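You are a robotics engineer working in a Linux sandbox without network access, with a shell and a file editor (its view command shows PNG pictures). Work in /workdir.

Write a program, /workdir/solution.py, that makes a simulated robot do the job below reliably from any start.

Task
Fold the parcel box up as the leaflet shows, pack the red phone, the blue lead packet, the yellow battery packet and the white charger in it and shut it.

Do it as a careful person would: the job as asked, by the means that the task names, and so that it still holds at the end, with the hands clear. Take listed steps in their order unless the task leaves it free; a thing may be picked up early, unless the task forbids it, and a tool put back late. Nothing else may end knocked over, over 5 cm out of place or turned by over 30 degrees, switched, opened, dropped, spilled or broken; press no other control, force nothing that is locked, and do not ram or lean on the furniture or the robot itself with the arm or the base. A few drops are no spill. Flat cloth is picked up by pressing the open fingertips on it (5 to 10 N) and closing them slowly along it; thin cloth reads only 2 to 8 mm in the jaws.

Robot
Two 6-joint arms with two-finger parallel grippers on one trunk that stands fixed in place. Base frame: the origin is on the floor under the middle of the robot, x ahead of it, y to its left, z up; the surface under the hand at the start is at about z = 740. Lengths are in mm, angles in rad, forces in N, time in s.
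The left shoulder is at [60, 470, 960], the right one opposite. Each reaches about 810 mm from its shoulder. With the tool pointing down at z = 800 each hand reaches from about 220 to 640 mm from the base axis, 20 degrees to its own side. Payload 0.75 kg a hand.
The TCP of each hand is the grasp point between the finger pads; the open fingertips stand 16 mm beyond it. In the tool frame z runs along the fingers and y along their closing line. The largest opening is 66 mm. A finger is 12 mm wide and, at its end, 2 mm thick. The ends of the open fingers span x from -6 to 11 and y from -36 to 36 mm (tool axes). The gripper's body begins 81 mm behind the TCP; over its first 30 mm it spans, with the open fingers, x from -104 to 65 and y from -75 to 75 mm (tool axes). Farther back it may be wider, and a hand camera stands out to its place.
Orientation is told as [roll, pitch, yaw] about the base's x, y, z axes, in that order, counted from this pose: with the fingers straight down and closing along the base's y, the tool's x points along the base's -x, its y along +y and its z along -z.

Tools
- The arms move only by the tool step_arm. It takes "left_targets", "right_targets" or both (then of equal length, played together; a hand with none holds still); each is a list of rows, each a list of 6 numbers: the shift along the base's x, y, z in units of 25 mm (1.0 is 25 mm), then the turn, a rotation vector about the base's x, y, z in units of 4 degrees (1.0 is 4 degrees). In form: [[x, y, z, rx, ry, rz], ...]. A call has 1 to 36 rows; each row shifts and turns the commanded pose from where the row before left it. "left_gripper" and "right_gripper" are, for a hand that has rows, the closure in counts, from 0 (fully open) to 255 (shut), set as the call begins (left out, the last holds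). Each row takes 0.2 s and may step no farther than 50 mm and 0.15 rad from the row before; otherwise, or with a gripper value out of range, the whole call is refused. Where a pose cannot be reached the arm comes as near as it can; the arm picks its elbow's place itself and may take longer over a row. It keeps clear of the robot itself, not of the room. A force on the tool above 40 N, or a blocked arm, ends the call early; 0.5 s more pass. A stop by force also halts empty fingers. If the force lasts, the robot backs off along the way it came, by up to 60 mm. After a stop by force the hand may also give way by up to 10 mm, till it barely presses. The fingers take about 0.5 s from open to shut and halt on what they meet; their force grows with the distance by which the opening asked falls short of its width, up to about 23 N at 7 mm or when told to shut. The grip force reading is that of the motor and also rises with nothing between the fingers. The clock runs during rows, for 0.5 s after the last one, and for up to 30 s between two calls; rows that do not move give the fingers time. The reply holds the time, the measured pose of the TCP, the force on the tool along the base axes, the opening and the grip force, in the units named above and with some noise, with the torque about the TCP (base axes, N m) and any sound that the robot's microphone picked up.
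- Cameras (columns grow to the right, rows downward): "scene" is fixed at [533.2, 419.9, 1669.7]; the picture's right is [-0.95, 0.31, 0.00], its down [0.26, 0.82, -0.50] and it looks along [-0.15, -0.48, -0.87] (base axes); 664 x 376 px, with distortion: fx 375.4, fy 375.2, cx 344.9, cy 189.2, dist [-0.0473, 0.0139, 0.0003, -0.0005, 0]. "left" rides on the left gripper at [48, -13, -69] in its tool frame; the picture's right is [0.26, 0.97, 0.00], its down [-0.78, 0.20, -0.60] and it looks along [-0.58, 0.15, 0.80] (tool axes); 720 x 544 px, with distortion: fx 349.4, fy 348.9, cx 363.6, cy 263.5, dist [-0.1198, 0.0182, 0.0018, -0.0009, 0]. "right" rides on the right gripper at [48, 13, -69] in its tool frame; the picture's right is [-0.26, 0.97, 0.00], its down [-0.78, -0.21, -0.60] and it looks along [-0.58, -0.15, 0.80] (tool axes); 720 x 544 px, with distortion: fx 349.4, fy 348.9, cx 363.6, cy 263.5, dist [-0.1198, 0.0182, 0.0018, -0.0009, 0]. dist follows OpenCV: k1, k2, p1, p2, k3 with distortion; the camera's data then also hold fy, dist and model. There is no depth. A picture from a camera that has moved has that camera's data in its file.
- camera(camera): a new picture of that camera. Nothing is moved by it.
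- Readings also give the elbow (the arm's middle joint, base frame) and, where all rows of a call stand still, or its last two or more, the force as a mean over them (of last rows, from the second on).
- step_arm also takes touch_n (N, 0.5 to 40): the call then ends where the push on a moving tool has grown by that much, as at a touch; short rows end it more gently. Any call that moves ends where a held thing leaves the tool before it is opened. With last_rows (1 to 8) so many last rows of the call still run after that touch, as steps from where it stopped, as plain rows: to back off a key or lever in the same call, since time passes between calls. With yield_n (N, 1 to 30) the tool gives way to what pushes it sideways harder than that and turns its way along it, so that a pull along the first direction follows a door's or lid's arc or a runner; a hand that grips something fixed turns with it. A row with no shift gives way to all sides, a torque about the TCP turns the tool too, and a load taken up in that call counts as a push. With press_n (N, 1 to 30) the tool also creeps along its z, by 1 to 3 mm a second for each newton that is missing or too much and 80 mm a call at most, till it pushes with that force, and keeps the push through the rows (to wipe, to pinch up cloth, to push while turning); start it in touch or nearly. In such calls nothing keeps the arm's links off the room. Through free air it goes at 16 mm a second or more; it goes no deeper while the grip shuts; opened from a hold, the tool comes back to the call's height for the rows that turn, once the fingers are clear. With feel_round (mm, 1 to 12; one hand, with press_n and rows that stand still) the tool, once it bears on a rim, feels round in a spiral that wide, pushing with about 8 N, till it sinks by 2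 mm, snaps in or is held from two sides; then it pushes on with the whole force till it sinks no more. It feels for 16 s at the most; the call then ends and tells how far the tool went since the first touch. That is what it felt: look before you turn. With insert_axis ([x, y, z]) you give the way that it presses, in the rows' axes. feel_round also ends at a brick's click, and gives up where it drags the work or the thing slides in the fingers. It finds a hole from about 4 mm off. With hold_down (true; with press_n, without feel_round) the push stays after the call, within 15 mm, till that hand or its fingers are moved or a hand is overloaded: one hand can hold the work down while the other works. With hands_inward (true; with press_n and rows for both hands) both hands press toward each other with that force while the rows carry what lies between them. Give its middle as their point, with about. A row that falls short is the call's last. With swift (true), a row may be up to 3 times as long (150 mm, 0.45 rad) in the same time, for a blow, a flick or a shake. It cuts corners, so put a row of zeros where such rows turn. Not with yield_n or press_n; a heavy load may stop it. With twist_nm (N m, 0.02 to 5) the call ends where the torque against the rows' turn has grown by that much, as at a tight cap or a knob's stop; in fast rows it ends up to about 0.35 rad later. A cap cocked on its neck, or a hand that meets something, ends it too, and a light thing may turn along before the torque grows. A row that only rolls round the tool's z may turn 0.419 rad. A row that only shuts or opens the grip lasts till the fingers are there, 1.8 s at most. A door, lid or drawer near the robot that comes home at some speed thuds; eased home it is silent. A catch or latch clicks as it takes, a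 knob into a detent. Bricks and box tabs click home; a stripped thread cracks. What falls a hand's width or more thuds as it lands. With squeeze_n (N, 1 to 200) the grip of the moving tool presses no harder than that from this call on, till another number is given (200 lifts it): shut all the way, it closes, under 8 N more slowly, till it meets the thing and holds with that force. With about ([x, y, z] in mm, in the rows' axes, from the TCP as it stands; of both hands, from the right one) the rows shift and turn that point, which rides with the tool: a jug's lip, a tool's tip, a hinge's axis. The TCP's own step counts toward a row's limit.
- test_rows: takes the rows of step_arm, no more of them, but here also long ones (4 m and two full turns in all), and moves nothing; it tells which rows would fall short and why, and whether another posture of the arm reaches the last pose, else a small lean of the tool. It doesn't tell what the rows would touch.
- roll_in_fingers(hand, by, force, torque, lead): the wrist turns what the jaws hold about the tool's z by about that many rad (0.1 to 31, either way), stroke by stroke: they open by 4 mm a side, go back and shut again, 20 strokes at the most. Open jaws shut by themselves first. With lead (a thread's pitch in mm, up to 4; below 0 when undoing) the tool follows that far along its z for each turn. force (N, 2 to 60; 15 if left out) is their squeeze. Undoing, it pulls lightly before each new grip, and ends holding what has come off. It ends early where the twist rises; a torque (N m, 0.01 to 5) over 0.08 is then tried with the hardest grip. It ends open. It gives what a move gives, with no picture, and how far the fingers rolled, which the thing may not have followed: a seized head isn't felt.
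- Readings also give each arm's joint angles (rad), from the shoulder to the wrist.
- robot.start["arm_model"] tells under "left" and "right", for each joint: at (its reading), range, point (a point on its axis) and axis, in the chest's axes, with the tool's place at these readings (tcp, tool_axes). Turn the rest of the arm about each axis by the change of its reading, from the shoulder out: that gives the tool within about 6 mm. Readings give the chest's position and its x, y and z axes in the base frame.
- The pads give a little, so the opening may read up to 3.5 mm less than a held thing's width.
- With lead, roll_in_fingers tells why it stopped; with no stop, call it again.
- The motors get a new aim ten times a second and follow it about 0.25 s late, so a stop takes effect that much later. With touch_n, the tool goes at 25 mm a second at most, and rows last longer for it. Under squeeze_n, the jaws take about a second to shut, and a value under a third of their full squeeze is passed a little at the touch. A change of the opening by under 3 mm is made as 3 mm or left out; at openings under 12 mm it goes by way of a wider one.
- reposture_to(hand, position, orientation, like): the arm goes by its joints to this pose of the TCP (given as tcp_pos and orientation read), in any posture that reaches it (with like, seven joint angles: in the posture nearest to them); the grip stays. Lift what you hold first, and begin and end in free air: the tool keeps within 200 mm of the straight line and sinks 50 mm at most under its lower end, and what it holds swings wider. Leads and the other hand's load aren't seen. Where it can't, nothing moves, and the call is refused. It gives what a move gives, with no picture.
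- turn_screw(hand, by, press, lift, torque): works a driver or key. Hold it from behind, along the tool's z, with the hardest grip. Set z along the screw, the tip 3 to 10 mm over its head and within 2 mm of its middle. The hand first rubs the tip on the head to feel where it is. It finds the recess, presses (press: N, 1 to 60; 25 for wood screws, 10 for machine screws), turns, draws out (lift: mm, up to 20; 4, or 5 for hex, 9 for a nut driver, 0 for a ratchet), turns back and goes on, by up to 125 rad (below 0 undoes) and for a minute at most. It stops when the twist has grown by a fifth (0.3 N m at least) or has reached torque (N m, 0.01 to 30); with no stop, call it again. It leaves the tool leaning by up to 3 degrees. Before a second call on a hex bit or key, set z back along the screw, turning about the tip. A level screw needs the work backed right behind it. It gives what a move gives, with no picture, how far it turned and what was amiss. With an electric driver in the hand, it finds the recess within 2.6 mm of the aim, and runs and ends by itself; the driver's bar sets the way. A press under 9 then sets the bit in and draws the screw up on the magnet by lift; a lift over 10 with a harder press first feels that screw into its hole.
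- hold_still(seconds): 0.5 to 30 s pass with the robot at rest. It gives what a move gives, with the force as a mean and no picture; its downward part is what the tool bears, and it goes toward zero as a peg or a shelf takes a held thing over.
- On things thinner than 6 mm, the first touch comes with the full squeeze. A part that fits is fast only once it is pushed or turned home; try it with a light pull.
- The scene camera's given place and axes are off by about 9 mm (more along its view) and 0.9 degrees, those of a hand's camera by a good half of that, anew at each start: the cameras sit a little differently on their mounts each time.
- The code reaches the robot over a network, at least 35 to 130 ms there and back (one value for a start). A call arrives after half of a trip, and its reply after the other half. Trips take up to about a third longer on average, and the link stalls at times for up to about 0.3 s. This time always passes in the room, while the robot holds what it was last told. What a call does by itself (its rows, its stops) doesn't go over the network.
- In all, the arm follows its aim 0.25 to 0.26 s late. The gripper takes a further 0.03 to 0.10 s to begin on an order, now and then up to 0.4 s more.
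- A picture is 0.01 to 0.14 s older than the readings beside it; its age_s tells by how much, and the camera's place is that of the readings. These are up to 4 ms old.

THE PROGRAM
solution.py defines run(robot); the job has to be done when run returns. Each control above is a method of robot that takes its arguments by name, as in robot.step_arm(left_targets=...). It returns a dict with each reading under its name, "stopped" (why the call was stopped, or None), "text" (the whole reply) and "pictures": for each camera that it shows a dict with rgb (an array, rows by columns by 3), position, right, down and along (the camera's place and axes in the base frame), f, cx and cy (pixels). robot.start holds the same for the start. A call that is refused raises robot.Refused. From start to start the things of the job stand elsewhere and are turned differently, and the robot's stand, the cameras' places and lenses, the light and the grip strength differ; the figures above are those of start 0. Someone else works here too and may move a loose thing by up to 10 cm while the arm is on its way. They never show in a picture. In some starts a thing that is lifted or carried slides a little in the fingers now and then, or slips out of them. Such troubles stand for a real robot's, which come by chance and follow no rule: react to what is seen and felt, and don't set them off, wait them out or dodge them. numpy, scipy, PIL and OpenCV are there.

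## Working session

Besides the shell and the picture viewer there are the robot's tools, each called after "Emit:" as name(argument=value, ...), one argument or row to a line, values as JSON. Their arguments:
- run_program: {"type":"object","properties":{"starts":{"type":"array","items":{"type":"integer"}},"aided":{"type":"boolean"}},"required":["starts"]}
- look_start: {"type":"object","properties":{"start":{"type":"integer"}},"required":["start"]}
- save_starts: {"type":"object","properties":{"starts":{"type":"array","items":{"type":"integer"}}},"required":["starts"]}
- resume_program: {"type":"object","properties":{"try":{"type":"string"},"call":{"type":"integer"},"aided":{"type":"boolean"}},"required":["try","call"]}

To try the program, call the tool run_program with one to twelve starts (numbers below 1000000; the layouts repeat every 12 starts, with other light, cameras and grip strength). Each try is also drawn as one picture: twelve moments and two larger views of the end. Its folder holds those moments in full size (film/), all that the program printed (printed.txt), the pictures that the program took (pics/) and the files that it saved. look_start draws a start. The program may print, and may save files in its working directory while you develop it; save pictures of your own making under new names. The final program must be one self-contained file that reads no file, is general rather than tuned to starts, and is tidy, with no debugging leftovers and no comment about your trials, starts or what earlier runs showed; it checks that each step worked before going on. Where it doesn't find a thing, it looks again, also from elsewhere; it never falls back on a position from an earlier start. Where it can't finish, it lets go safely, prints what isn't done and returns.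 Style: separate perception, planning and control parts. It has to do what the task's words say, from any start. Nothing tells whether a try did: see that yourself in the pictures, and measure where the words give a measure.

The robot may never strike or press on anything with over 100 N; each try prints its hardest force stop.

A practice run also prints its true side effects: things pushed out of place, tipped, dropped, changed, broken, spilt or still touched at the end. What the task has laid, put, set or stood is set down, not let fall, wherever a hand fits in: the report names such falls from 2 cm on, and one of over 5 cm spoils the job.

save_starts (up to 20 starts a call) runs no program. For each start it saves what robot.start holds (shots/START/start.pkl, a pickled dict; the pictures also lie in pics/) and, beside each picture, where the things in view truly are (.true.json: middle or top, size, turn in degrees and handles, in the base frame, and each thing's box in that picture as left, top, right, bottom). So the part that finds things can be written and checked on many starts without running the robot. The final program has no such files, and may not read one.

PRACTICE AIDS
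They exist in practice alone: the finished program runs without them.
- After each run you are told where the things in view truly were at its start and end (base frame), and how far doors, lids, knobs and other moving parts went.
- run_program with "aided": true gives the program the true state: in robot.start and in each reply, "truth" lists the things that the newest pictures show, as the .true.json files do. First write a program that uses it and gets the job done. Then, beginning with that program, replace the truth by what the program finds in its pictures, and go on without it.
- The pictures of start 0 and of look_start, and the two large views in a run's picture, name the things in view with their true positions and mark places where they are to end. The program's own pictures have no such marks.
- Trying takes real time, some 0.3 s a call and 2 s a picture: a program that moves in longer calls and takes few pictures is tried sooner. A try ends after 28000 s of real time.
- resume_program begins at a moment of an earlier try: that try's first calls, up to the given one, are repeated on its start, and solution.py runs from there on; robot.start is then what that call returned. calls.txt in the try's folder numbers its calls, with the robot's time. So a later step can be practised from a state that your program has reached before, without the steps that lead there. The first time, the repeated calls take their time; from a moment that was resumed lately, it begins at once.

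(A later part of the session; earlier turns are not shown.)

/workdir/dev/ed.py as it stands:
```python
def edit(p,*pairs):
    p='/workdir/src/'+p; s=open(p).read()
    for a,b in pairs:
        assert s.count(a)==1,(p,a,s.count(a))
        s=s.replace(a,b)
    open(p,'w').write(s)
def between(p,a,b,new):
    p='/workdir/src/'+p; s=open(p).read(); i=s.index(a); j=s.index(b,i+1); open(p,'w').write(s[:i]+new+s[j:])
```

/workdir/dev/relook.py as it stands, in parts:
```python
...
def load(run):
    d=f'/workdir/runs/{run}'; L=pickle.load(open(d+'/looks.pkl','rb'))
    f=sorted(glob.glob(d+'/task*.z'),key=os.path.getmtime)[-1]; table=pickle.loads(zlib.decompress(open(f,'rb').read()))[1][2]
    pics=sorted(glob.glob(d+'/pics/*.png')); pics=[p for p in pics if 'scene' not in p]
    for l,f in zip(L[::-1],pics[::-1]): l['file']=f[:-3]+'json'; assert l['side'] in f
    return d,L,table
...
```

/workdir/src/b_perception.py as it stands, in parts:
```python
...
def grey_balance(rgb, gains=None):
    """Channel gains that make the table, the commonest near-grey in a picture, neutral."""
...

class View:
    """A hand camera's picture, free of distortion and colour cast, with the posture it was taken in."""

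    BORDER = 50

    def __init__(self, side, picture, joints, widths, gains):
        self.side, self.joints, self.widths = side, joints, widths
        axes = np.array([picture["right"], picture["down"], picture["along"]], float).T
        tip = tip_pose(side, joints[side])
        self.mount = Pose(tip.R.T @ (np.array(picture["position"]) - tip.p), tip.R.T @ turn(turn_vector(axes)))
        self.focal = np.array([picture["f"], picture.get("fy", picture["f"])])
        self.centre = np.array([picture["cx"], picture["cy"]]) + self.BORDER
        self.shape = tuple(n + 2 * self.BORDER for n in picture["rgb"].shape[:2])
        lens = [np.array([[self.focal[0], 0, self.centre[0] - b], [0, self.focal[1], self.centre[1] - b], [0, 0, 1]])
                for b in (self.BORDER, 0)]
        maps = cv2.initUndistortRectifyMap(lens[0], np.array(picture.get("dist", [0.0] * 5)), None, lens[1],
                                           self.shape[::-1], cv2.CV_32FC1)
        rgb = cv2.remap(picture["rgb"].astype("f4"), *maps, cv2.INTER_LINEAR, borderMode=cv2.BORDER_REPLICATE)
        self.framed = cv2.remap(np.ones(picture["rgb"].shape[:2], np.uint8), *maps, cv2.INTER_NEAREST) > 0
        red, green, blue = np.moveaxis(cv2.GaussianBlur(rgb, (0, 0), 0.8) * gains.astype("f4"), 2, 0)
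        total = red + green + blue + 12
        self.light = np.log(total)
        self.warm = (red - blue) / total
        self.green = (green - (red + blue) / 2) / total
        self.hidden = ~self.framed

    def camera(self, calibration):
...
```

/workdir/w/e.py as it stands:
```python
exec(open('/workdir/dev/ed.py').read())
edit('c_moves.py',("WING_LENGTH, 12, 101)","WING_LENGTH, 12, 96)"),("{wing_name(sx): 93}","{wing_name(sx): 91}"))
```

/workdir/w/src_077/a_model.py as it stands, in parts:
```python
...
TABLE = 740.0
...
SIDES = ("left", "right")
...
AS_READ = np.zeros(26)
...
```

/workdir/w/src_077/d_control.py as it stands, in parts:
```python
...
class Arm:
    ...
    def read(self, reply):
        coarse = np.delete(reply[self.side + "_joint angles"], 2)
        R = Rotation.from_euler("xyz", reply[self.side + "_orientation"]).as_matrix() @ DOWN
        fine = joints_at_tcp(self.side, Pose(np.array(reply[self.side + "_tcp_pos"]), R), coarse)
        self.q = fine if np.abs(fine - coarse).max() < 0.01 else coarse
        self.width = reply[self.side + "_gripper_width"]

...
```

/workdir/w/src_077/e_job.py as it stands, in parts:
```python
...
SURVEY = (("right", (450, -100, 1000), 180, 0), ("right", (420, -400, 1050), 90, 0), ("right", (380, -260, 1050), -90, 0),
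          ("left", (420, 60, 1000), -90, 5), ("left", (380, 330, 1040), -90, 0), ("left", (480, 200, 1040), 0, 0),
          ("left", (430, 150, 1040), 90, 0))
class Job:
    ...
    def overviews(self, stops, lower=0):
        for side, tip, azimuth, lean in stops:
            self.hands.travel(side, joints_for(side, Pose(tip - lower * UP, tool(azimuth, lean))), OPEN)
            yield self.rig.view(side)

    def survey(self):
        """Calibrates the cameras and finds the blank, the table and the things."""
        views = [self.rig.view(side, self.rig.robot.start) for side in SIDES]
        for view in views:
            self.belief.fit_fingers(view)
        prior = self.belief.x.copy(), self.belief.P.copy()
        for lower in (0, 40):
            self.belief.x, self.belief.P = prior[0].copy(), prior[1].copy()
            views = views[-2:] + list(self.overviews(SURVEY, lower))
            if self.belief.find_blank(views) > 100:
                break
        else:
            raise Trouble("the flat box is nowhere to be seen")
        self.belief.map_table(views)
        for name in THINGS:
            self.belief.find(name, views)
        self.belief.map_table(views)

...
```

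View /workdir/w/a.png

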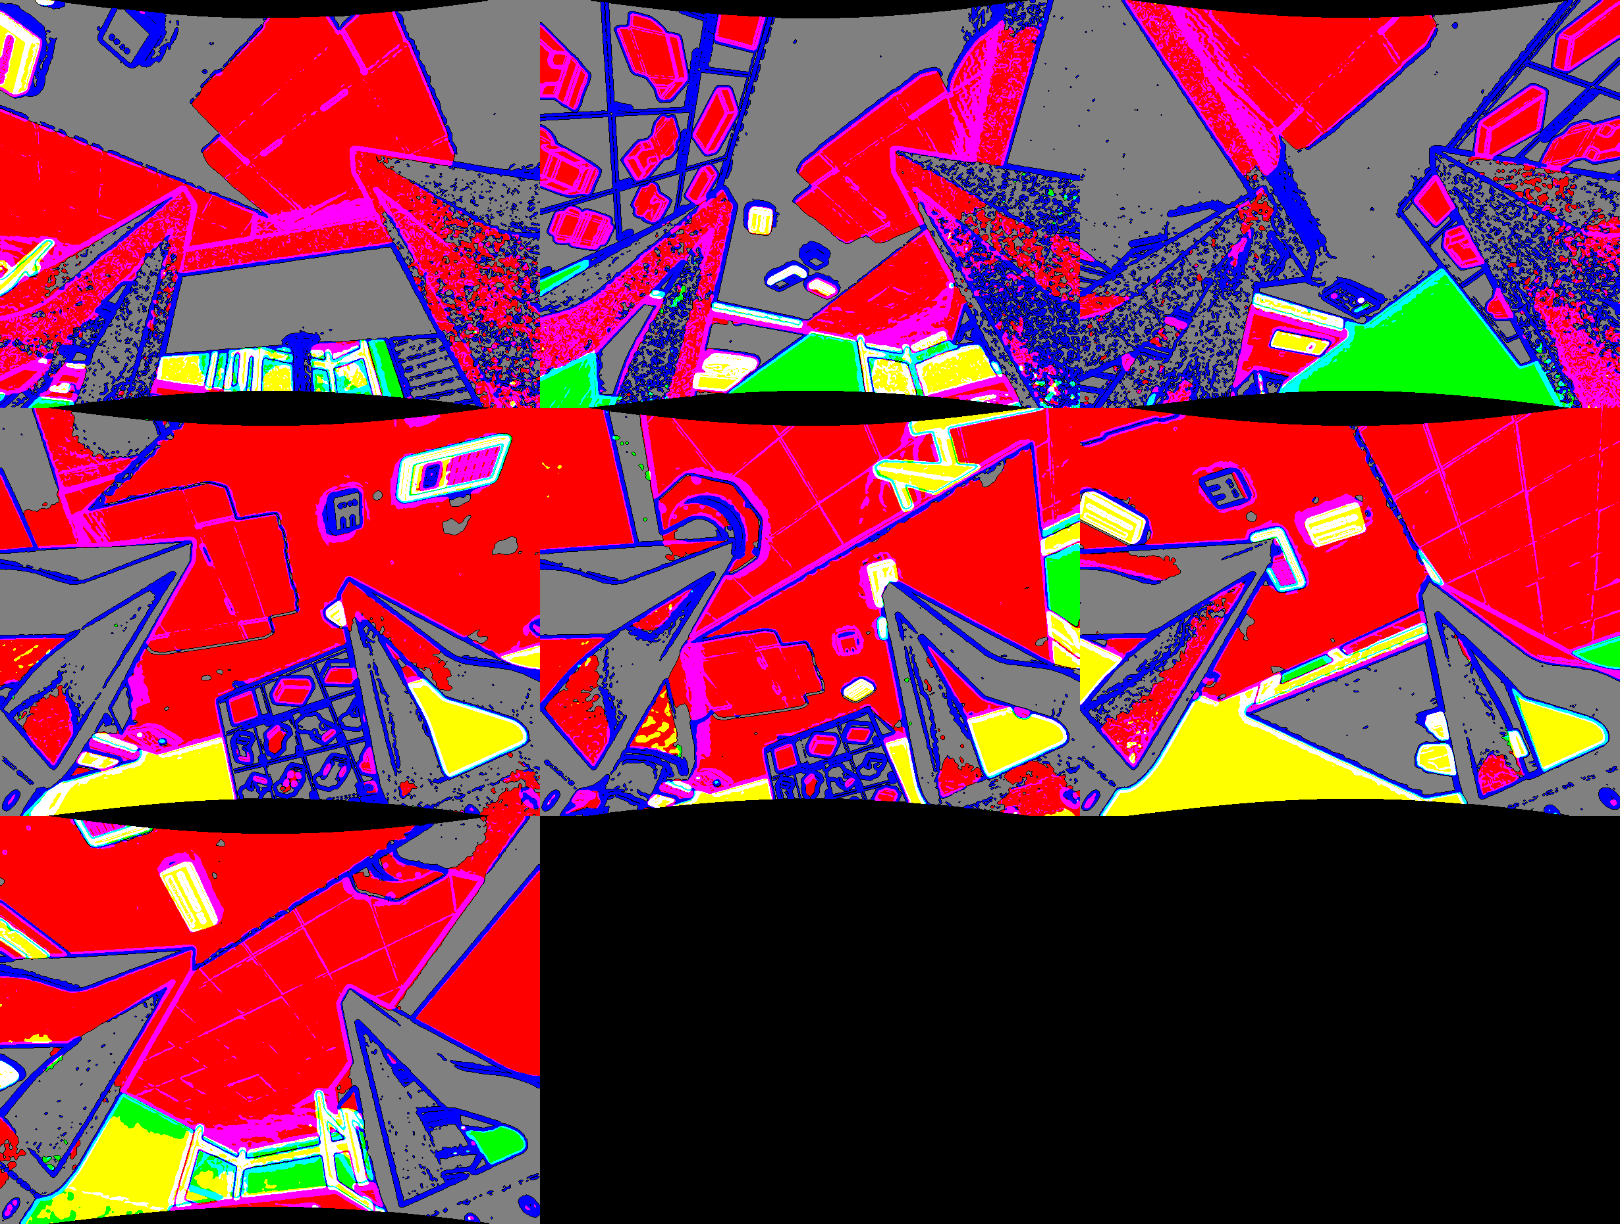

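```bash
cd /workdir; grep -n "gains" src/*.py; sed -n '/    def view/,/^    def [a-z_]*(/p' src/d_control.py | head -30; sed -n '/def mask_robot/,/def pixel_rates/p' src/b_perception.py; sed -n '/def update/,/def sightings/p' src/b_perception.py; python - <<'E'
import pickle,glob,numpy as np,sys,types
exec(open('/workdir/dev/relook.py').read().split("if __name__")[0])
for f in sorted(glob.glob('/workdir/runs/0[78]*/looks.pkl')):
    L=pickle.load(open(f,'rb'))
    o=[]
    for side in ('left','right'):
        g=[-np.log(l['gains'][[0,2]]) for l in L if l['side']==side]
        if len(g)>6: o.append(' '.join(f'{x[0]-x[1]:.2f}' for x in g[:5]+[np.median(g,0)]))
    print(f.split('/')[-2],' | '.join(o))
E
```

```text
src/b_perception.py:34:def grey_balance(rgb, gains=None):
src/b_perception.py:35:    """Channel gains that make the table, the commonest near-grey in a picture, neutral."""
src/b_perception.py:39:    if gains is None:
src/b_perception.py:44:        centre = -np.log(gains[[0, 2]])
src/b_perception.py:57:    def __init__(self, side, picture, joints, widths, gains):
src/b_perception.py:71:        red, green, blue = np.moveaxis(cv2.GaussianBlur(rgb, (0, 0), 0.8) * gains.astype("f4"), 2, 0)
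src/b_perception.py:120:    """Points on the visible outlines of the bodies numbered in owners; on_table marks those seen against it."""
src/b_perception.py:152:    against_table = -warm.mean(0) / 0.012
src/b_perception.py:153:    against_any = 0.6 * np.hypot(light.mean(0) / 0.02, warm.mean(0) / 0.012) + 0.4 * np.abs(light).mean(0) / 0.02
src/b_perception.py:154:    strength = np.where(edges.on_table[:, None], against_table, against_any)
src/c_moves.py:171:    """Swings an ear in with one finger, then pinches it against its side so that it comes to rest square."""
src/d_control.py:121:        self.robot, self.gains, self.clicks, self.effort = robot, {}, 0, 1.0
src/d_control.py:126:        self.gains[side] = grey_balance(picture["rgb"], self.gains.get(side))
src/d_control.py:128:                    {side: arm.width for side, arm in self.arms.items()}, self.gains[side])
    def view(self, side, reply=None):
        picture = (reply or self.robot.camera(camera=side))["pictures"][side]
        self.gains[side] = grey_balance(picture["rgb"], self.gains.get(side))
        return View(side, picture, {side: arm.q for side, arm in self.arms.items()},
                    {side: arm.width for side, arm in self.arms.items()}, self.gains[side])

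    def play(self, paths, grip=None, squeeze=None, free=False, carrying=False):
    def mask_robot(self, view, load=None):
        camera = view.camera(self.calibration(view.side))
        bodies = {side: hand_bodies(tip_pose(side, view.joints[side], self.calibration(side)), view.widths[side])
                  for side in SIDES}
        held = [(load[0], compose(bodies[view.side][-1][1], load[1]))] if load else []
        own = view.covered(camera, bodies[view.side][:4] + held)
        other = view.covered(camera, bodies[OTHER[view.side]] + [(DECK, Pose(np.zeros(3), np.eye(3)))])
        black = (view.light < np.log(150)) & (np.abs(view.warm) < 0.08)
        near = grow(own | other, 25)
        view.hidden = grow(own | other | ~view.framed | grow(shrink(black & near, 3), 3), 4)

    def take_in(self, view, load=None):
        """Readies the belief for a new view: what was left of the arm's error fades with the change of posture."""
        q = view.joints[view.side]
        fade = np.exp(-np.linalg.norm((q - self.postures.get(view.side, q)) * [2, 2, 2, 1, 1, 0.5]))
        rest = np.arange(STATE_SIZE)[ARM[view.side]][REST.start:]
        self.x[rest] *= fade
        self.P[rest] *= fade
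        self.P[:, rest] *= fade
        self.loosen(rest, CALIBRATION_SIGMA[REST.start:] * np.sqrt(1.02 - fade ** 2))
        self.postures[view.side] = q
        self.mask_robot(view, load)

    def pixel_rates(self, view, x, edges, on_box):
    def update(self, view, search=False):
        """Corrects the belief by a view; returns how many edge points bear the result out, none if it fits badly.

        With search, a box that isn't where it was expected is looked for round about."""
        saved = self.x.copy(), self.P.copy()
        for lost in (False, True)[:1 + search]:
            if lost:
                self.x[SPOT] = self.search_spots([view], (-80, -40, 0, 40, 80), (-16, 0, 16), 1)[0]
                self.loosen(SPOT, (15, 15, 5))
            x, guesses, reaches = self.x, {}, (28, 18, 11, 7, 4, 3)
            if self.unsure:
                x = self.fit_box(view, x, (24, 14, 8, 5), [name for hinge in self.unsure for name in carried_by(hinge)])[0]
                (x, guesses), reaches = self.settle_hinges(view, x), (8, 5, 4, 3)
            loose = [name for hinge in guesses for name in carried_by(hinge)]
            x, P = self.fit_box(view, x, reaches, loose)
            edges, borne = self.support(view, x, [name for name in PANELS if name not in loose])
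            outline = borne[edges.on_table]
            if (self.misfit(view, x) < (0.15 if loose else 0.04) and outline.sum() + 2 > 0.7 * len(outline)
                    and borne.sum() >= 30 * lost):
                self.x, self.P, self.unsure = x, P, guesses
                return borne.sum()
            self.x, self.P = saved[0].copy(), saved[1].copy()
        return 0

    def find_blank(self, views):
        """Looks for the flat blank anywhere before the robot; returns how many edge points bear it out."""
        self.x[SPOT] = 420, -60, 180
        for view in views:
            self.mask_robot(view)
        prior, results = (self.x.copy(), self.P.copy()), []

        def go_through(x, P, count):
            self.x, self.P, self.postures, total = x.copy(), P.copy(), {}, 0
            shown = [len(self.support(view, x)[1]) for view in views]
            for k in np.argsort(shown)[::-1][:count]:
                if shown[k] > 15:
                    self.take_in(views[k])
                    total += self.update(views[k], True)
            return total, self.x, self.P

        richest = sorted(views, key=lambda view: (view.card() > 0).sum())[-4:]
        for spot in self.search_spots(richest, range(-180, 181, 60), range(-180, 180, 20), 3):
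            prior[0][SPOT] = spot
            results.append(go_through(*prior, 4))
        x = max(results, key=lambda result: result[0])[1]
        return go_through(x, prior[1] * 0.5, len(views))[0]

    def sightings(self, views):
070_start8 0.06 0.07 0.07 0.07 0.09 0.07 | 0.10 0.10 0.10 0.10 0.10 0.10
071_start8 0.06 0.07 0.07 0.07 0.09 0.06
072_start12 0.14 0.15 0.15 0.14 0.14 0.15 | 0.10 0.10 0.11 0.11 0.09 0.10
072_start13 0.08 0.09 0.08 0.08 0.08 0.09 | 0.13 0.13 0.13 0.13 0.15 0.14
072_start14 0.10 0.12 0.10 0.10 0.10 0.11 | 0.04 0.03 0.03 0.03 0.05 0.04
072_start15 0.06 0.06 0.06 0.06 0.06 0.06 | 0.05 0.06 0.05 0.05 0.06 0.05
072_start16 0.12 0.12 0.12 0.12 0.12 0.13 | 0.14 0.14 0.13 0.13 0.14 0.14
072_start17 0.07 0.09 0.08 0.08 0.07 0.08 | 0.09 0.08 0.08 0.08 0.09 0.09
072_start18 -0.06 -0.05 -0.06 -0.06 -0.06 -0.05 | 0.03 0.03 0.02 0.03 0.03 0.03
072_start19 0.12 0.13 0.12 0.12 0.11 0.13 | 0.18 0.17 0.17 0.17 0.17 0.18
072_start20 0.14 0.15 0.14 0.14 0.14 0.15 | 0.12 0.13 0.12 0.12 0.13 0.15
072_start21 0.03 0.04 0.04 0.03 0.04 0.04 | 0.11 0.11 0.11 0.11 0.11 0.11
072_start22 0.04 0.05 0.04 0.05 0.04 0.05 | 0.05 0.05 0.04 0.04 0.06 0.05
072_start23 0.16 0.17 0.16 0.16 0.16 0.17 | 0.13 0.14 0.13 0.14 0.14 0.14
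074_start24 0.21 0.21 0.21 0.21 0.21 0.21
074_start29 0.09 0.10 0.09 0.10 0.09 0.11 | -0.07 -0.07 -0.07 -0.07 -0.07 -0.06
074_start34 0.05 0.05 0.05 0.05 0.05 0.05 | 0.04 0.04 0.03 0.03 0.05 0.04
075_start36 0.11 0.11 0.11 0.11 0.11 0.12 | 0.05 0.05 0.05 0.05 0.05 0.06
075_start37 -0.09 -0.08 -0.09 -0.09 -0.09 -0.08 | 0.01 0.01 0.01 0.01 0.02 0.01
075_start38 0.10 0.11 0.10 0.10 0.10 0.11 | 0.13 0.11 0.11 0.12 0.13 0.12
075_start39 -0.02 -0.01 -0.02 -0.02 -0.02 -0.01 | 0.03 0.03 0.02 0.02 0.04 0.03
075_start40 0.13 0.15 0.13 0.14 0.14 0.15 | 0.11 0.11 0.10 0.10 0.11 0.11
075_start41 0.06 0.06 0.05 0.06 0.05 0.06 | 0.21 0.19 0.19 0.19 0.20 0.20
075_start42 0.05 0.05 0.04 0.05 0.04 0.05 | 0.09 0.09 0.08 0.07 0.09 0.09
075_start43 0.01 0.01 0.01 0.01 0.01 0.01 | 0.13 0.13 0.12 0.12 0.14 0.14
075_start44 0.02 0.03 0.02 0.02 0.02 0.03 | 0.08 0.08 0.07 0.07 0.08 0.08
075_start45 0.09 0.09 0.09 0.09 0.09 0.10 | 0.04 0.04 0.04 0.04 0.04 0.05
075_start46 0.02 0.03 0.02 0.03 0.02 0.03 | 0.06 0.06 0.05 0.05 0.07 0.06
075_start47 0.02 0.02 0.01 0.02 0.02 0.02 | 0.02 0.02 0.01 0.01 0.02 0.02
076_start43 0.01 0.02 0.02 0.01 0.02 0.02 | 0.14 0.13 0.14 0.14 0.14 0.14
079_start40 
080_start40 
081_start72 0.27 0.27 0.27 0.27 0.27 0.27
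081_start73 0.08 0.08 0.08 0.08 0.08 0.09 | 0.09 0.09 0.08 0.09 0.12 0.09
081_start74 0.05 0.07 0.05 0.05 0.05 0.06 | 0.08 0.06 0.06 0.06 0.07 0.07
081_start75 0.09 0.10 0.09 0.09 0.09 0.10 | 0.14 0.13 0.13 0.13 0.14 0.13
081_start76 0.16 0.18 0.17 0.16 0.17 0.18 | 0.09 0.09 0.09 0.09 0.10 0.10
081_start77 0.11 0.11 0.11 0.11 0.11 0.12 | 0.13 0.14 0.13 0.13 0.13 0.13
081_start78 0.05 0.06 0.05 0.05 0.05 0.05 | 0.07 0.07 0.06 0.07 0.07 0.07
081_start79 0.11 0.11 0.11 0.11 0.11 0.12 | 0.09 0.08 0.07 0.08 0.08 0.08
081_start80 0.09 0.10 0.09 0.09 0.09 0.10 | 0.09 0.09 0.09 0.09 0.09 0.09
081_start81 0.16 0.17 0.16 0.16 0.16 0.17 | 0.13 0.13 0.13 0.13 0.13 0.13
081_start82 0.05 0.05 0.05 0.05 0.05 0.06 | 0.01 0.02 0.01 0.01 0.02 0.02
081_start83 0.10 0.10 0.10 0.10 0.10 0.11 | 0.10 0.10 0.10 0.10 0.10 0.11
```

```bash
cd /workdir; cat > dev/dbgbal.py <<'E'
exec(open('/workdir/dev/lib.py').read())
import json
def tints(f,geo):
    rgb=cv2.imread(f)[:,:,::-1]; pic=json.load(open(f[:-3]+'json'))
    px=cv2.blur(rgb,(5,5))[::5,::5].astype(float)+1
    ok=(px.mean(2)>60)&(px.max(2)<245)
    if geo:
        v,u=np.indices(px.shape[:2])*5
        ray=np.stack([(u-pic['cx'])/pic['f'],(v-pic['cy'])/pic['f'],np.ones(u.shape)],-1)@np.array([pic['right'],pic['down'],pic['along']])
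        P=np.array(pic['position']); pt=P+ray*((740-P[2])/np.minimum(ray[...,2:],-1e-3))
        ok&=(pt[...,0]>300)&(np.hypot(pt[...,0],pt[...,1])<750)
    px=px[ok]; return np.log(px[:,[0,2]]/px[:,[1]])
def modes(t):
    counts,xs,ys=np.histogram2d(*t.T,bins=25,range=[[-0.15,0.2],[-0.2,0.15]])
    c=ndimage.gaussian_filter(counts,1); i,j=np.unravel_index(c.argmax(),c.shape)
    I,J=np.indices(c.shape); pk=(c==ndimage.maximum_filter(c,3))&(np.hypot(I-i,J-j)>2.5)
    return np.array([xs[i],ys[j]]),(c[pk].max() if pk.any() else 0)/c.max()
for d in sorted(glob.glob('/workdir/runs/07[23578]_*')+glob.glob('/workdir/runs/081_*')):
    o=[]
    for side,n in (('left',5),('right',4)):
        fs=sorted(glob.glob(d+f'/pics/*_{side}.png'))[:n]
        for sel,geo in ((fs[:1],0),(fs,0),(fs,1)):
            m,r=modes(np.concatenate([tints(f,geo) for f in sel])); o.append(f'{m[0]:5.2f} {m[1]:5.2f} r{r:.2f}')
        o.append('|')
    print(d[-11:],*o)
E
ls runs/077_start48/pics | head -20; python dev/dbgbal.py
```

```text
000_left.json
000_left.png
000_right.json
000_right.png
000_scene.json
000_scene.png
003_right.json
003_right.png
005_right.json
005_right.png
008_right.json
008_right.png
010_left.json
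010_left.png
013_left.json
013_left.png
015_left.json
015_left.png
018_left.json
018_left.png
072_start12  0.05 -0.09 r0.37  0.05 -0.09 r0.14  0.05 -0.09 r0.00 |  0.02 -0.07 r0.01  0.02 -0.07 r0.01  0.02 -0.07 r0.01 |
072_start13 -0.01 -0.09 r0.13 -0.01 -0.09 r0.09 -0.01 -0.09 r0.00 |  0.03 -0.09 r0.46  0.03 -0.09 r0.00  0.03 -0.09 r0.00 |
072_start14  0.02 -0.07 r0.17  0.02 -0.09 r0.11  0.02 -0.09 r0.00 | -0.01 -0.05 r0.77 -0.02 -0.05 r0.02 -0.02 -0.05 r0.01 |
072_start15 -0.01 -0.06 r0.23 -0.01 -0.06 r0.13 -0.01 -0.06 r0.02 | -0.01 -0.06 r0.67  0.00 -0.05 r0.03 -0.01 -0.06 r0.02 |
072_start16  0.02 -0.10 r0.09  0.02 -0.10 r0.10  0.02 -0.10 r0.01 |  0.02 -0.12 r0.56  0.02 -0.12 r0.00  0.02 -0.12 r0.00 |
072_start17  0.02 -0.06 r0.18  0.02 -0.06 r0.11  0.02 -0.06 r0.01 |  0.00 -0.07 r0.03  0.00 -0.07 r0.05  0.00 -0.07 r0.04 |
072_start18 -0.07 -0.00 r0.18 -0.07 -0.00 r0.14 -0.07 -0.02 r0.01 | -0.01 -0.05 r0.63 -0.02 -0.05 r0.22 -0.02 -0.05 r0.01 |
072_start19  0.00 -0.10 r0.20  0.00 -0.10 r0.17  0.00 -0.10 r0.00 |  0.03 -0.13 r0.01  0.03 -0.13 r0.00  0.03 -0.13 r0.00 |
072_start20  0.06 -0.07 r0.67  0.06 -0.07 r0.42  0.06 -0.07 r0.02 |  0.05 -0.07 r0.05  0.05 -0.07 r0.06  0.05 -0.07 r0.00 |
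072_start21  0.00 -0.03 r0.04  0.00 -0.03 r0.04  0.00 -0.03 r0.01 |  0.05 -0.06 r0.04  0.05 -0.06 r0.04  0.05 -0.06 r0.02 |
072_start22  0.00 -0.05 r0.29  0.00 -0.05 r0.10  0.00 -0.05 r0.01 |  0.02 -0.03 r0.42  0.02 -0.03 r0.05  0.02 -0.03 r0.01 |
072_start23  0.03 -0.13 r0.00  0.03 -0.13 r0.00  0.03 -0.13 r0.00 |  0.03 -0.10 r0.01  0.03 -0.10 r0.00  0.03 -0.10 r0.02 |
073_start24  0.06 -0.14 r0.28  0.00 -0.05 r0.18  0.00 -0.05 r0.00 |  0.02 -0.03 r0.25  0.02 -0.03 r0.28  0.02 -0.03 r0.02 |
073_start25  0.00 -0.06 r0.06  0.00 -0.06 r0.06  0.00 -0.06 r0.01 | -0.02 -0.06 r0.03 -0.02 -0.06 r0.03 -0.02 -0.06 r0.03 |
073_start26  0.00 -0.03 r0.13  0.00 -0.03 r0.09  0.00 -0.03 r0.01 |  0.02 -0.05 r0.72  0.02 -0.03 r0.18  0.02 -0.03 r0.01 |
073_start27  0.02 -0.07 r0.14  0.02 -0.09 r0.11  0.02 -0.09 r0.00 | -0.02 -0.06 r0.46 -0.02 -0.06 r0.00 -0.02 -0.06 r0.00 |
073_start28  0.00 -0.00 r0.08  0.00 -0.00 r0.25  0.00 -0.00 r0.01 |  0.03 -0.02 r0.48  0.02 -0.02 r0.05  0.02 -0.02 r0.01 |
073_start29  0.02 -0.07 r0.06  0.02 -0.07 r0.07  0.02 -0.07 r0.01 | -0.09 -0.02 r0.09 -0.09 -0.02 r0.09 -0.09 -0.02 r0.01 |
073_start30  0.00 -0.07 r0.09  0.00 -0.07 r0.09  0.00 -0.07 r0.00 |  0.02 -0.07 r0.03  0.02 -0.07 r0.03  0.02 -0.07 r0.01 |
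073_start31  0.02 -0.09 r0.42  0.02 -0.09 r0.24  0.02 -0.09 r0.01 | -0.02 -0.07 r0.56 -0.02 -0.07 r0.20 -0.02 -0.07 r0.03 |
073_start32 -0.01 -0.02 r0.11 -0.01 -0.03 r0.12 -0.01 -0.03 r0.01 | -0.01 -0.02 r0.92 -0.01 -0.02 r0.33 -0.01 -0.02 r0.00 |
073_start33  0.06 -0.07 r0.54  0.06 -0.07 r0.31  0.06 -0.07 r0.00 |  0.02 -0.05 r0.09  0.02 -0.05 r0.05  0.02 -0.05 r0.02 |
073_start34  0.00 -0.03 r0.05  0.00 -0.03 r0.07  0.00 -0.03 r0.01 | -0.01 -0.05 r0.06 -0.01 -0.05 r0.04 -0.01 -0.05 r0.01 |
073_start35 -0.01 -0.05 r0.21 -0.01 -0.05 r0.11 -0.01 -0.05 r0.01 |  0.05 -0.07 r0.16  0.05 -0.07 r0.06  0.05 -0.07 r0.00 |
075_start36  0.03 -0.07 r0.25  0.03 -0.07 r0.13  0.03 -0.07 r0.00 | -0.01 -0.06 r0.40 -0.01 -0.06 r0.37 -0.01 -0.06 r0.01 |
075_start37 -0.07  0.02 r0.08 -0.07  0.02 r0.06 -0.07  0.02 r0.01 | -0.02 -0.03 r0.12 -0.02 -0.03 r0.08 -0.02 -0.03 r0.03 |
075_start38  0.00 -0.09 r0.10  0.00 -0.09 r0.07  0.00 -0.09 r0.00 |  0.02 -0.10 r0.03  0.02 -0.09 r0.00  0.02 -0.09 r0.01 |
075_start39 -0.04 -0.02 r0.14 -0.04 -0.02 r0.12 -0.04 -0.02 r0.01 | -0.01 -0.05 r0.42 -0.01 -0.05 r0.23 -0.01 -0.05 r0.01 |
075_start40  0.03 -0.10 r0.06  0.03 -0.10 r0.10  0.03 -0.10 r0.00 |  0.02 -0.09 r0.59  0.02 -0.09 r0.00  0.02 -0.07 r0.01 |
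075_start41 -0.01 -0.06 r0.08 -0.01 -0.06 r0.08 -0.01 -0.06 r0.01 |  0.07 -0.12 r0.00  0.07 -0.12 r0.00  0.07 -0.12 r0.03 |
075_start42 -0.01 -0.05 r0.05 -0.01 -0.05 r0.07 -0.01 -0.05 r0.01 |  0.02 -0.06 r0.04  0.02 -0.06 r0.03  0.02 -0.06 r0.01 |
075_start43 -0.02 -0.03 r0.40 -0.01 -0.03 r0.24 -0.01 -0.03 r0.12 |  0.06 -0.07 r0.50  0.05 -0.07 r0.03  0.05 -0.07 r0.00 |
075_start44 -0.01 -0.02 r0.19 -0.01 -0.02 r0.12 -0.01 -0.02 r0.01 |  0.03 -0.05 r0.91  0.02 -0.05 r0.33  0.02 -0.05 r0.02 |
075_start45  0.02 -0.07 r0.13  0.02 -0.07 r0.08  0.02 -0.07 r0.00 |  0.00 -0.05 r0.53  0.00 -0.03 r0.19  0.00 -0.03 r0.02 |
075_start46 -0.04 -0.05 r0.13 -0.02 -0.05 r0.11 -0.02 -0.06 r0.01 |  0.00 -0.05 r0.51  0.00 -0.05 r0.04  0.02 -0.05 r0.01 |
075_start47 -0.01 -0.03 r0.10 -0.01 -0.03 r0.08 -0.01 -0.03 r0.01 | -0.01 -0.03 r0.87 -0.01 -0.03 r0.35 -0.01 -0.03 r0.10 |
077_start48 -0.01 -0.03 r0.34 -0.01 -0.03 r0.14 -0.01 -0.03 r0.00 |  0.00 -0.07 r0.05  0.00 -0.06 r0.00  0.00 -0.06 r0.01 |
077_start49 -0.05 -0.03 r0.08 -0.05 -0.03 r0.19 -0.05 -0.03 r0.01 | -0.01 -0.05 r0.41 -0.01 -0.05 r0.02  0.00 -0.05 r0.01 |
077_start50  0.02 -0.10 r0.05  0.02 -0.10 r0.06  0.02 -0.10 r0.00 |  0.03 -0.12 r0.01  0.03 -0.12 r0.00  0.03 -0.12 r0.00 |
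077_start51 -0.05 -0.00 r0.21 -0.05 -0.00 r0.12 -0.05 -0.00 r0.02 | -0.01 -0.00 r0.45 -0.01 -0.00 r0.22 -0.01 -0.02 r0.02 |
077_start52  0.06 -0.12 r0.00  0.06 -0.12 r0.00  0.06 -0.12 r0.00 |  0.05 -0.10 r0.01  0.05 -0.10 r0.03  0.05 -0.10 r0.01 |
077_start53 -0.01 -0.00 r0.12 -0.01 -0.00 r0.08 -0.01 -0.00 r0.01 | -0.07  0.02 r0.07 -0.08  0.02 r0.09 -0.08  0.02 r0.04 |
077_start54  0.00 -0.06 r0.02  0.00 -0.06 r0.02  0.00 -0.06 r0.01 |  0.00 -0.06 r0.07  0.00 -0.06 r0.03  0.00 -0.06 r0.01 |
077_start55  0.00 -0.09 r0.12  0.00 -0.09 r0.11  0.00 -0.09 r0.01 |  0.03 -0.09 r0.77  0.03 -0.09 r0.05  0.03 -0.09 r0.00 |
077_start56  0.00 -0.06 r0.20  0.00 -0.06 r0.14  0.00 -0.06 r0.02 |  0.05 -0.09 r0.94  0.00 -0.05 r0.39  0.00 -0.05 r0.02 |
077_start57  0.02 -0.07 r0.09  0.02 -0.07 r0.06  0.02 -0.07 r0.01 |  0.02 -0.06 r0.03  0.02 -0.06 r0.02  0.02 -0.06 r0.01 |
077_start58  0.03 -0.05 r0.11  0.03 -0.05 r0.11  0.03 -0.05 r0.01 | -0.01 -0.02 r0.38 -0.01 -0.02 r0.06 -0.01 -0.02 r0.01 |
077_start59  0.02 -0.06 r0.12  0.02 -0.06 r0.08  0.02 -0.06 r0.00 |  0.05 -0.07 r0.45  0.05 -0.07 r0.01  0.05 -0.07 r0.01 |
078_start60 -0.02 -0.03 r0.26 -0.02 -0.03 r0.12 -0.02 -0.03 r0.00 |  0.00 -0.05 r0.28  0.00 -0.05 r0.33  0.00 -0.05 r0.01 |
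078_start61  0.00 -0.09 r0.07  0.00 -0.09 r0.09  0.00 -0.07 r0.00 |  0.10 -0.13 r0.00  0.10 -0.13 r0.00  0.10 -0.13 r0.00 |
078_start62  0.07 -0.13 r0.00  0.07 -0.13 r0.00  0.07 -0.13 r0.00 |  0.05 -0.12 r0.72  0.05 -0.12 r0.00  0.05 -0.12 r0.00 |
078_start63  0.05 -0.09 r0.30  0.06 -0.09 r0.14  0.06 -0.09 r0.00 |  0.07 -0.12 r0.00  0.07 -0.10 r0.05  0.07 -0.12 r0.02 |
078_start64  0.05 -0.10 r0.06  0.05 -0.10 r0.11  0.05 -0.10 r0.00 |  0.02 -0.03 r0.67  0.02 -0.03 r0.05  0.02 -0.03 r0.01 |
078_start65  0.03 -0.10 r0.05  0.03 -0.10 r0.06  0.03 -0.10 r0.00 |  0.03 -0.10 r0.01  0.03 -0.10 r0.06  0.03 -0.09 r0.04 |
078_start66  0.06 -0.07 r0.57  0.07 -0.07 r0.34  0.07 -0.07 r0.00 | -0.02 -0.00 r0.61 -0.02 -0.00 r0.07 -0.02 -0.00 r0.01 |
078_start67  0.02 -0.07 r0.11  0.02 -0.07 r0.08  0.02 -0.07 r0.00 |  0.03 -0.07 r0.04  0.03 -0.07 r0.03  0.03 -0.07 r0.02 |
078_start68  0.02 -0.07 r0.07  0.02 -0.07 r0.11  0.02 -0.07 r0.00 |  0.03 -0.09 r0.73  0.03 -0.09 r0.33  0.03 -0.09 r0.00 |
078_start69  0.00 -0.02 r0.10  0.00 -0.02 r0.07  0.00 -0.02 r0.01 |  0.03 -0.05 r0.10  0.03 -0.05 r0.04  0.03 -0.05 r0.02 |
078_start70  0.05 -0.06 r0.23  0.06 -0.06 r0.14  0.06 -0.06 r0.01 | -0.04 -0.00 r0.55 -0.04 -0.00 r0.22 -0.04 -0.00 r0.02 |
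078_start71  0.02 -0.07 r0.13  0.02 -0.07 r0.11  0.02 -0.07 r0.01 | -0.02 -0.00 r0.49 -0.02 -0.00 r0.27 -0.01 -0.00 r0.02 |
081_start72  0.09 -0.19 r0.75  0.03 -0.07 r0.10  0.03 -0.07 r0.00 |  0.05 -0.07 r0.41  0.05 -0.07 r0.40  0.05 -0.07 r0.01 |
081_start73  0.00 -0.07 r0.10  0.00 -0.07 r0.09  0.00 -0.07 r0.01 |  0.02 -0.07 r0.00  0.02 -0.06 r0.04  0.02 -0.06 r0.02 |
081_start74  0.00 -0.05 r0.09  0.00 -0.05 r0.06  0.00 -0.05 r0.01 |  0.02 -0.05 r0.13  0.02 -0.05 r0.03  0.02 -0.05 r0.01 |
081_start75  0.02 -0.06 r0.09  0.02 -0.06 r0.08  0.02 -0.06 r0.00 |  0.05 -0.07 r0.42  0.05 -0.07 r0.15  0.05 -0.07 r0.02 |
081_start76  0.06 -0.10 r0.16  0.06 -0.10 r0.12  0.06 -0.10 r0.00 |  0.00 -0.09 r0.37  0.00 -0.09 r0.00  0.00 -0.09 r0.00 |
081_start77  0.02 -0.09 r0.12  0.02 -0.09 r0.11  0.02 -0.09 r0.00 |  0.03 -0.09 r0.04  0.03 -0.09 r0.05  0.03 -0.09 r0.04 |
081_start78 -0.02 -0.07 r0.38 -0.02 -0.07 r0.12 -0.02 -0.07 r0.00 |  0.00 -0.07 r0.58 -0.01 -0.07 r0.05 -0.01 -0.07 r0.00 |
081_start79  0.03 -0.09 r0.15  0.03 -0.07 r0.10  0.03 -0.07 r0.01 |  0.02 -0.07 r0.88  0.02 -0.06 r0.02  0.02 -0.06 r0.01 |
081_start80  0.00 -0.07 r0.05  0.02 -0.07 r0.06  0.02 -0.07 r0.01 |  0.00 -0.09 r0.04  0.00 -0.09 r0.00  0.00 -0.09 r0.02 |
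081_start81  0.03 -0.13 r0.04  0.03 -0.13 r0.00  0.03 -0.13 r0.00 |  0.02 -0.10 r0.42  0.02 -0.10 r0.06  0.02 -0.10 r0.02 |
081_start82  0.02 -0.03 r0.12  0.02 -0.03 r0.10  0.02 -0.03 r0.01 | -0.01 -0.02 r0.32 -0.01 -0.02 r0.04 -0.01 -0.02 r0.01 |
081_start83  0.03 -0.07 r0.14  0.03 -0.07 r0.09  0.03 -0.07 r0.00 |  0.03 -0.06 r0.72  0.03 -0.06 r0.30  0.03 -0.06 r0.01 |
```

```bash
cd /workdir; grep -n "gains\|View(" dev/*.py | cut -c1-220; sed -n 112,132p src/d_control.py; grep -n "def tip_pose" -A6 src/a_model.py; grep -n "^TABLE\|^NOMINAL\|^CALIBRATION" src/*.py; grep -n "rig.view\|\.view(" src/*.py
```

```text
dev/ctl.py:171:    """closing line toward azimuth az; roll>0 moves the wrist against az; flip=+1: camera looks to the left of az"""
dev/dry.py:1:"""dry run of solution.py against a perfect kinematic robot: reach and clearance only"""
dev/hook.py:34:        looks.append(dict(n=P.n,side=side,joints=v.joints,widths=v.widths,gains=rig.gains[side],truth=P.truth,load=h.loads[side],belief=pickle.dumps({k:v for k,v in vars(b).items() if k!='table' and not ca
dev/lib.py:8:    pic=st['pictures'][h]; return View(h,pic,{s:qstart(st,s) for s in SIDES},{s:st[s+'_gripper_width'] for s in SIDES},grey_balance(pic['rgb']))
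dev/lib.py:23:        G[e['c']]=grey_balance(e['pic']['rgb'],G.get(e['c'])); V.append(View(e['c'],e['pic'],e['q'],e['width'],G[e['c']]))
dev/lib.py:37:def picview(path,gains=None):
dev/lib.py:44:    return View(side,d,q,dict.fromkeys(SIDES,66.),grey_balance(d['rgb'],gains))
dev/relook.py:15:    v=View(l['side'],pic,l['joints'],l['widths'],l['gains']); b=Belief(); vars(b).update(pickle.loads(l['belief'])); vars(b.table).update(table)
        gain = self.P @ H.T @ np.linalg.inv(H @ self.P @ H.T + noise)
        self.x = self.x + gain @ miss
        self.P = self.P - gain @ H @ self.P


class Rig:
    """Plays paths on the robot's arms and takes its pictures."""

    def __init__(self, robot):
        self.robot, self.gains, self.clicks, self.effort = robot, {}, 0, 1.0
        self.arms = {side: Arm(side, robot.start) for side in SIDES}

    def view(self, side, reply=None):
        picture = (reply or self.robot.camera(camera=side))["pictures"][side]
        self.gains[side] = grey_balance(picture["rgb"], self.gains.get(side))
        return View(side, picture, {side: arm.q for side, arm in self.arms.items()},
                    {side: arm.width for side, arm in self.arms.items()}, self.gains[side])

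    def play(self, paths, grip=None, squeeze=None, free=False, carrying=False):
        """Follows lists of (joint angles, wrench), one for each arm that moves; the rest is told of the first.

170:def tip_pose(side, q, calibration=AS_READ):
171-    return arm_chain(side, q, calibration)[0]
172-
173-
174-def jacobian(side, q):
175-    tip, places, axes = arm_chain(side, q)
176-    return np.vstack([np.cross(axes, tip.p - places).T, axes.T])
src/a_model.py:32:TABLE = 740.0
src/a_model.py:149:CALIBRATION_SIGMA = np.r_[0.02, 0.015, 0.015, 0.05, 0.05, 0.05, [3.5] * 3, [0.007] * 2, [1.0] * 3,
src/d_control.py:288:        view = self.rig.view(side)
src/d_control.py:396:        view = self.rig.view(side)
src/e_job.py:24:            yield self.rig.view(side)
src/e_job.py:28:        views = [self.rig.view(side, self.rig.robot.start) for side in SIDES]
```

```bash
cd /workdir; cp -r src w/src_081; python - <<'E'
exec(open('/workdir/dev/ed.py').read())
between('b_perception.py','def grey_balance(','class View:','''def grey_balance(pixels, gains=None):
    """Channel gains that make a grey neutral: the one close to what these gains suit, or else the commonest."""
    pixels = pixels[(pixels.mean(-1) > 60) & (pixels.max(-1) < 245)]
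    tint = np.log(pixels[:, [0, 2]] / pixels[:, [1]])
    if gains is None:
        counts, xs, ys = np.histogram2d(*tint.T, bins=25, range=[[-0.15, 0.2], [-0.2, 0.15]])
        i, j = np.unravel_index(ndimage.gaussian_filter(counts, 1).argmax(), counts.shape)
        centre = np.array([xs[i], ys[j]])
    else:
        centre = -np.log(gains[[0, 2]])
    for _ in range(3):
        near = np.linalg.norm(tint - centre, axis=1) < 0.04
        if near.sum() > 0.1 * len(near):
            centre = tint[near].mean(0)
    return np.exp(-np.array([centre[0], 0, centre[1]]))


''')
edit('b_perception.py',
('''        rgb = cv2.remap(picture["rgb"].astype("f4"), *maps, cv2.INTER_LINEAR, borderMode=cv2.BORDER_REPLICATE)
        self.framed = cv2.remap(np.ones(picture["rgb"].shape[:2], np.uint8), *maps, cv2.INTER_NEAREST) > 0
        red, green, blue = np.moveaxis(cv2.GaussianBlur(rgb, (0, 0), 0.8) * gains.astype("f4"), 2, 0)
        total = red + green + blue + 12
        self.light = np.log(total)
        self.warm = (red - blue) / total
        self.green = (green - (red + blue) / 2) / total
        self.hidden = ~self.framed
''','''        self.rgb = cv2.remap(picture["rgb"].astype("f4"), *maps, cv2.INTER_LINEAR, borderMode=cv2.BORDER_REPLICATE)
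        self.framed = cv2.remap(np.ones(picture["rgb"].shape[:2], np.uint8), *maps, cv2.INTER_NEAREST) > 0
        self.hidden = ~self.framed
        self.samples = cv2.blur(picture["rgb"], (5, 5))[::5, ::5] + 1.0
        self.balance(grey_balance(self.table_samples()) if gains is None else gains)

    def table_samples(self):
        """The colours seen where the table is to be expected: at its height, ahead of the robot and within reach."""
        camera = self.camera(AS_READ)
        rays = self.rays(camera, 5 * np.stack(np.indices(self.samples.shape[:2])[::-1], -1) + self.BORDER)
        points = camera.p + rays * (TABLE - camera.p[2]) / np.minimum(rays[..., 2:], -1e-3)
        return self.samples[(points[..., 0] > 300) & (np.hypot(points[..., 0], points[..., 1]) < 750)]

    def balance(self, gains):
        """Takes out the colour cast, which these gains about make up for, so that the table is grey."""
        self.gains = grey_balance(self.samples, gains)
        red, green, blue = np.moveaxis(cv2.GaussianBlur(self.rgb, (0, 0), 0.8) * self.gains.astype("f4"), 2, 0)
        total = red + green + blue + 12
        self.light = np.log(total)
        self.warm = (red - blue) / total
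        self.green = (green - (red + blue) / 2) / total
'''))
edit('d_control.py',
('''        self.gains[side] = grey_balance(picture["rgb"], self.gains.get(side))
        return View(side, picture, {side: arm.q for side, arm in self.arms.items()},
                    {side: arm.width for side, arm in self.arms.items()}, self.gains[side])
''','''        view = View(side, picture, {side: arm.q for side, arm in self.arms.items()},
                    {side: arm.width for side, arm in self.arms.items()}, self.gains.get(side))
        self.gains[side] = view.gains
        return view

    def balance(self, views):
        """Settles each camera's colour cast by all its views together, since one alone may show little of the table."""
        for side in SIDES:
            self.gains[side] = grey_balance(np.concatenate([view.table_samples() for view in views if view.side == side]))
        for view in views:
            view.balance(self.gains[view.side])
'''))
edit('e_job.py',
('''            views = views[-2:] + list(self.overviews(SURVEY, lower))
''','''            views = views[-2:] + list(self.overviews(SURVEY, lower))
            self.rig.balance(views)
'''))
E
python dev/build.py final; sed -n 1,50p dev/lib.py | cut -c1-200; grep -n "def play" -B3 dev/dry2.py; grep -n "view\|survey" dev/dry2.py | cut -c1-200
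```

```text
import glob,pickle,sys,time
for f in sorted(glob.glob('/workdir/src/*.py')): exec(compile(open(f).read(),f,'exec'))
np.set_printoptions(precision=1,suppress=True,linewidth=200)
def qstart(r,h):
    p=np.array(r[h+'_tcp_pos']); R=Rotation.from_euler('xyz',r[h+'_orientation']).as_matrix()@DOWN
    return joints_for(h,Pose(p+16*R[:,2],R))
def startview(st,h):
    pic=st['pictures'][h]; return View(h,pic,{s:qstart(st,s) for s in SIDES},{s:st[s+'_gripper_width'] for s in SIDES},grey_balance(pic['rgb']))
def img(v):
    t=np.exp(v.light); r=t*(1/3-v.green/3+v.warm/2); b=t*(1/3-v.green/3-v.warm/2); g=t*(1/3+2*v.green/3)
    im=np.clip(np.dstack([b,g,r]),0,255); im=255*(im/255)**.75; im[v.hidden]*=[1,.6,.6]; return im.astype('u1')
def draw(b,v,x=None,k=.6,tag=''):
    x=b.x if x is None else x; im=cv2.resize(img(v),None,fx=k,fy=k,interpolation=cv2.INTER_AREA); e,s=b.support(v,x)
    for uv,t,q in zip(e.uv,e.on_table,s): cv2.circle(im,tuple((uv*k*4).astype(int)),5,((0,255,0) if t else (255,255,0)) if q>.4 else (0,0,255),-1,cv2.LINE_AA,2)
    im=im[::-1,::-1].copy(); cv2.putText(im,tag,(3,14),0,.45,(0,255,255),1,cv2.LINE_AA); return im
def sheet(ims,cols,path='/workdir/w/a.png'):
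    ims=list(ims)
    while len(ims)%cols: ims.append(0*ims[0])
    cv2.imwrite(path,np.vstack([np.hstack(ims[i:i+cols]) for i in range(0,len(ims),cols)]))
def views_of(run,s,name='survey.pkl'):
    D=pickle.load(open(f'/workdir/runs/{run}_start{s}/{name}','rb')); G={}; V=[]
    for e in D:
        G[e['c']]=grey_balance(e['pic']['rgb'],G.get(e['c'])); V.append(View(e['c'],e['pic'],e['q'],e['width'],G[e['c']]))
    return D,V
def truth0(s):
    import json
    T={}
    for f in glob.glob(f'/workdir/shots/{s}/pics/*.true.json'):
        for t in json.load(open(f))['things']: T[t['name']]=t
    return T
def scene(s):
    b=Belief(); b.x,b.P,b.things,t=pickle.load(open(f'/workdir/w/scene{s}.pkl','rb')); vars(b.table).update(t); return b
def mapimg(b,tag='',extra=()):
    t=b.table; im=np.zeros(t.SHAPE+(3,),'u1'); im[t.headroom<0]=(0,0,120); im[t.bare]=150; im[t.under(b.box_bodies())]=(90,150,200); im[t.under(b.thing_bodies())]=(255,80,0); im[(195-50)//5]=(0,255,0)
    for bodies,c in extra: m=t.under(bodies); im[m&~shrink(m,1)]=c
    im=cv2.resize(im[::-1,::-1],None,fx=1.5,fy=1.5,interpolation=cv2.INTER_NEAREST); cv2.putText(im,tag,(3,14),0,.45,(0,255,255),1,cv2.LINE_AA); return im
def picview(path,gains=None):
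    """a View from a saved picture and its json (joints guessed from the camera's place)"""
    import json
    d=json.load(open(path[:-4]+'.json')); d['rgb']=cv2.imread(path)[...,::-1].copy(); side='left' if 'left' in path.split('/')[-1] else 'right'
    st=pickle.load(open('/workdir/shots/0/start.pkl','rb')); m=startview(st,side).mount
    R=turn(turn_vector(np.array([d['right'],d['down'],d['along']],float).T))@m.R.T
    q={side:joints_for(side,Pose(np.array(d['position'])-R@m.p,R)),OTHER[side]:PARK}
    return View(side,d,q,dict.fromkeys(SIDES,66.),grey_balance(d['rgb'],gains))
8-        def __init__(r): r.arms={h:A(h) for h in SIDES}; r.calls=r.rows=r.pics=0; r.worst=[99,99]
9-        def view(r,side,reply=None): r.pics+=1
10-        clicks=0
11:        def play(r,paths,grip=None,squeeze=None,free=False,carrying=False):
1:"""kinematic dry run of the whole job on a surveyed scene"""
9:        def view(r,side,reply=None): r.pics+=1
```

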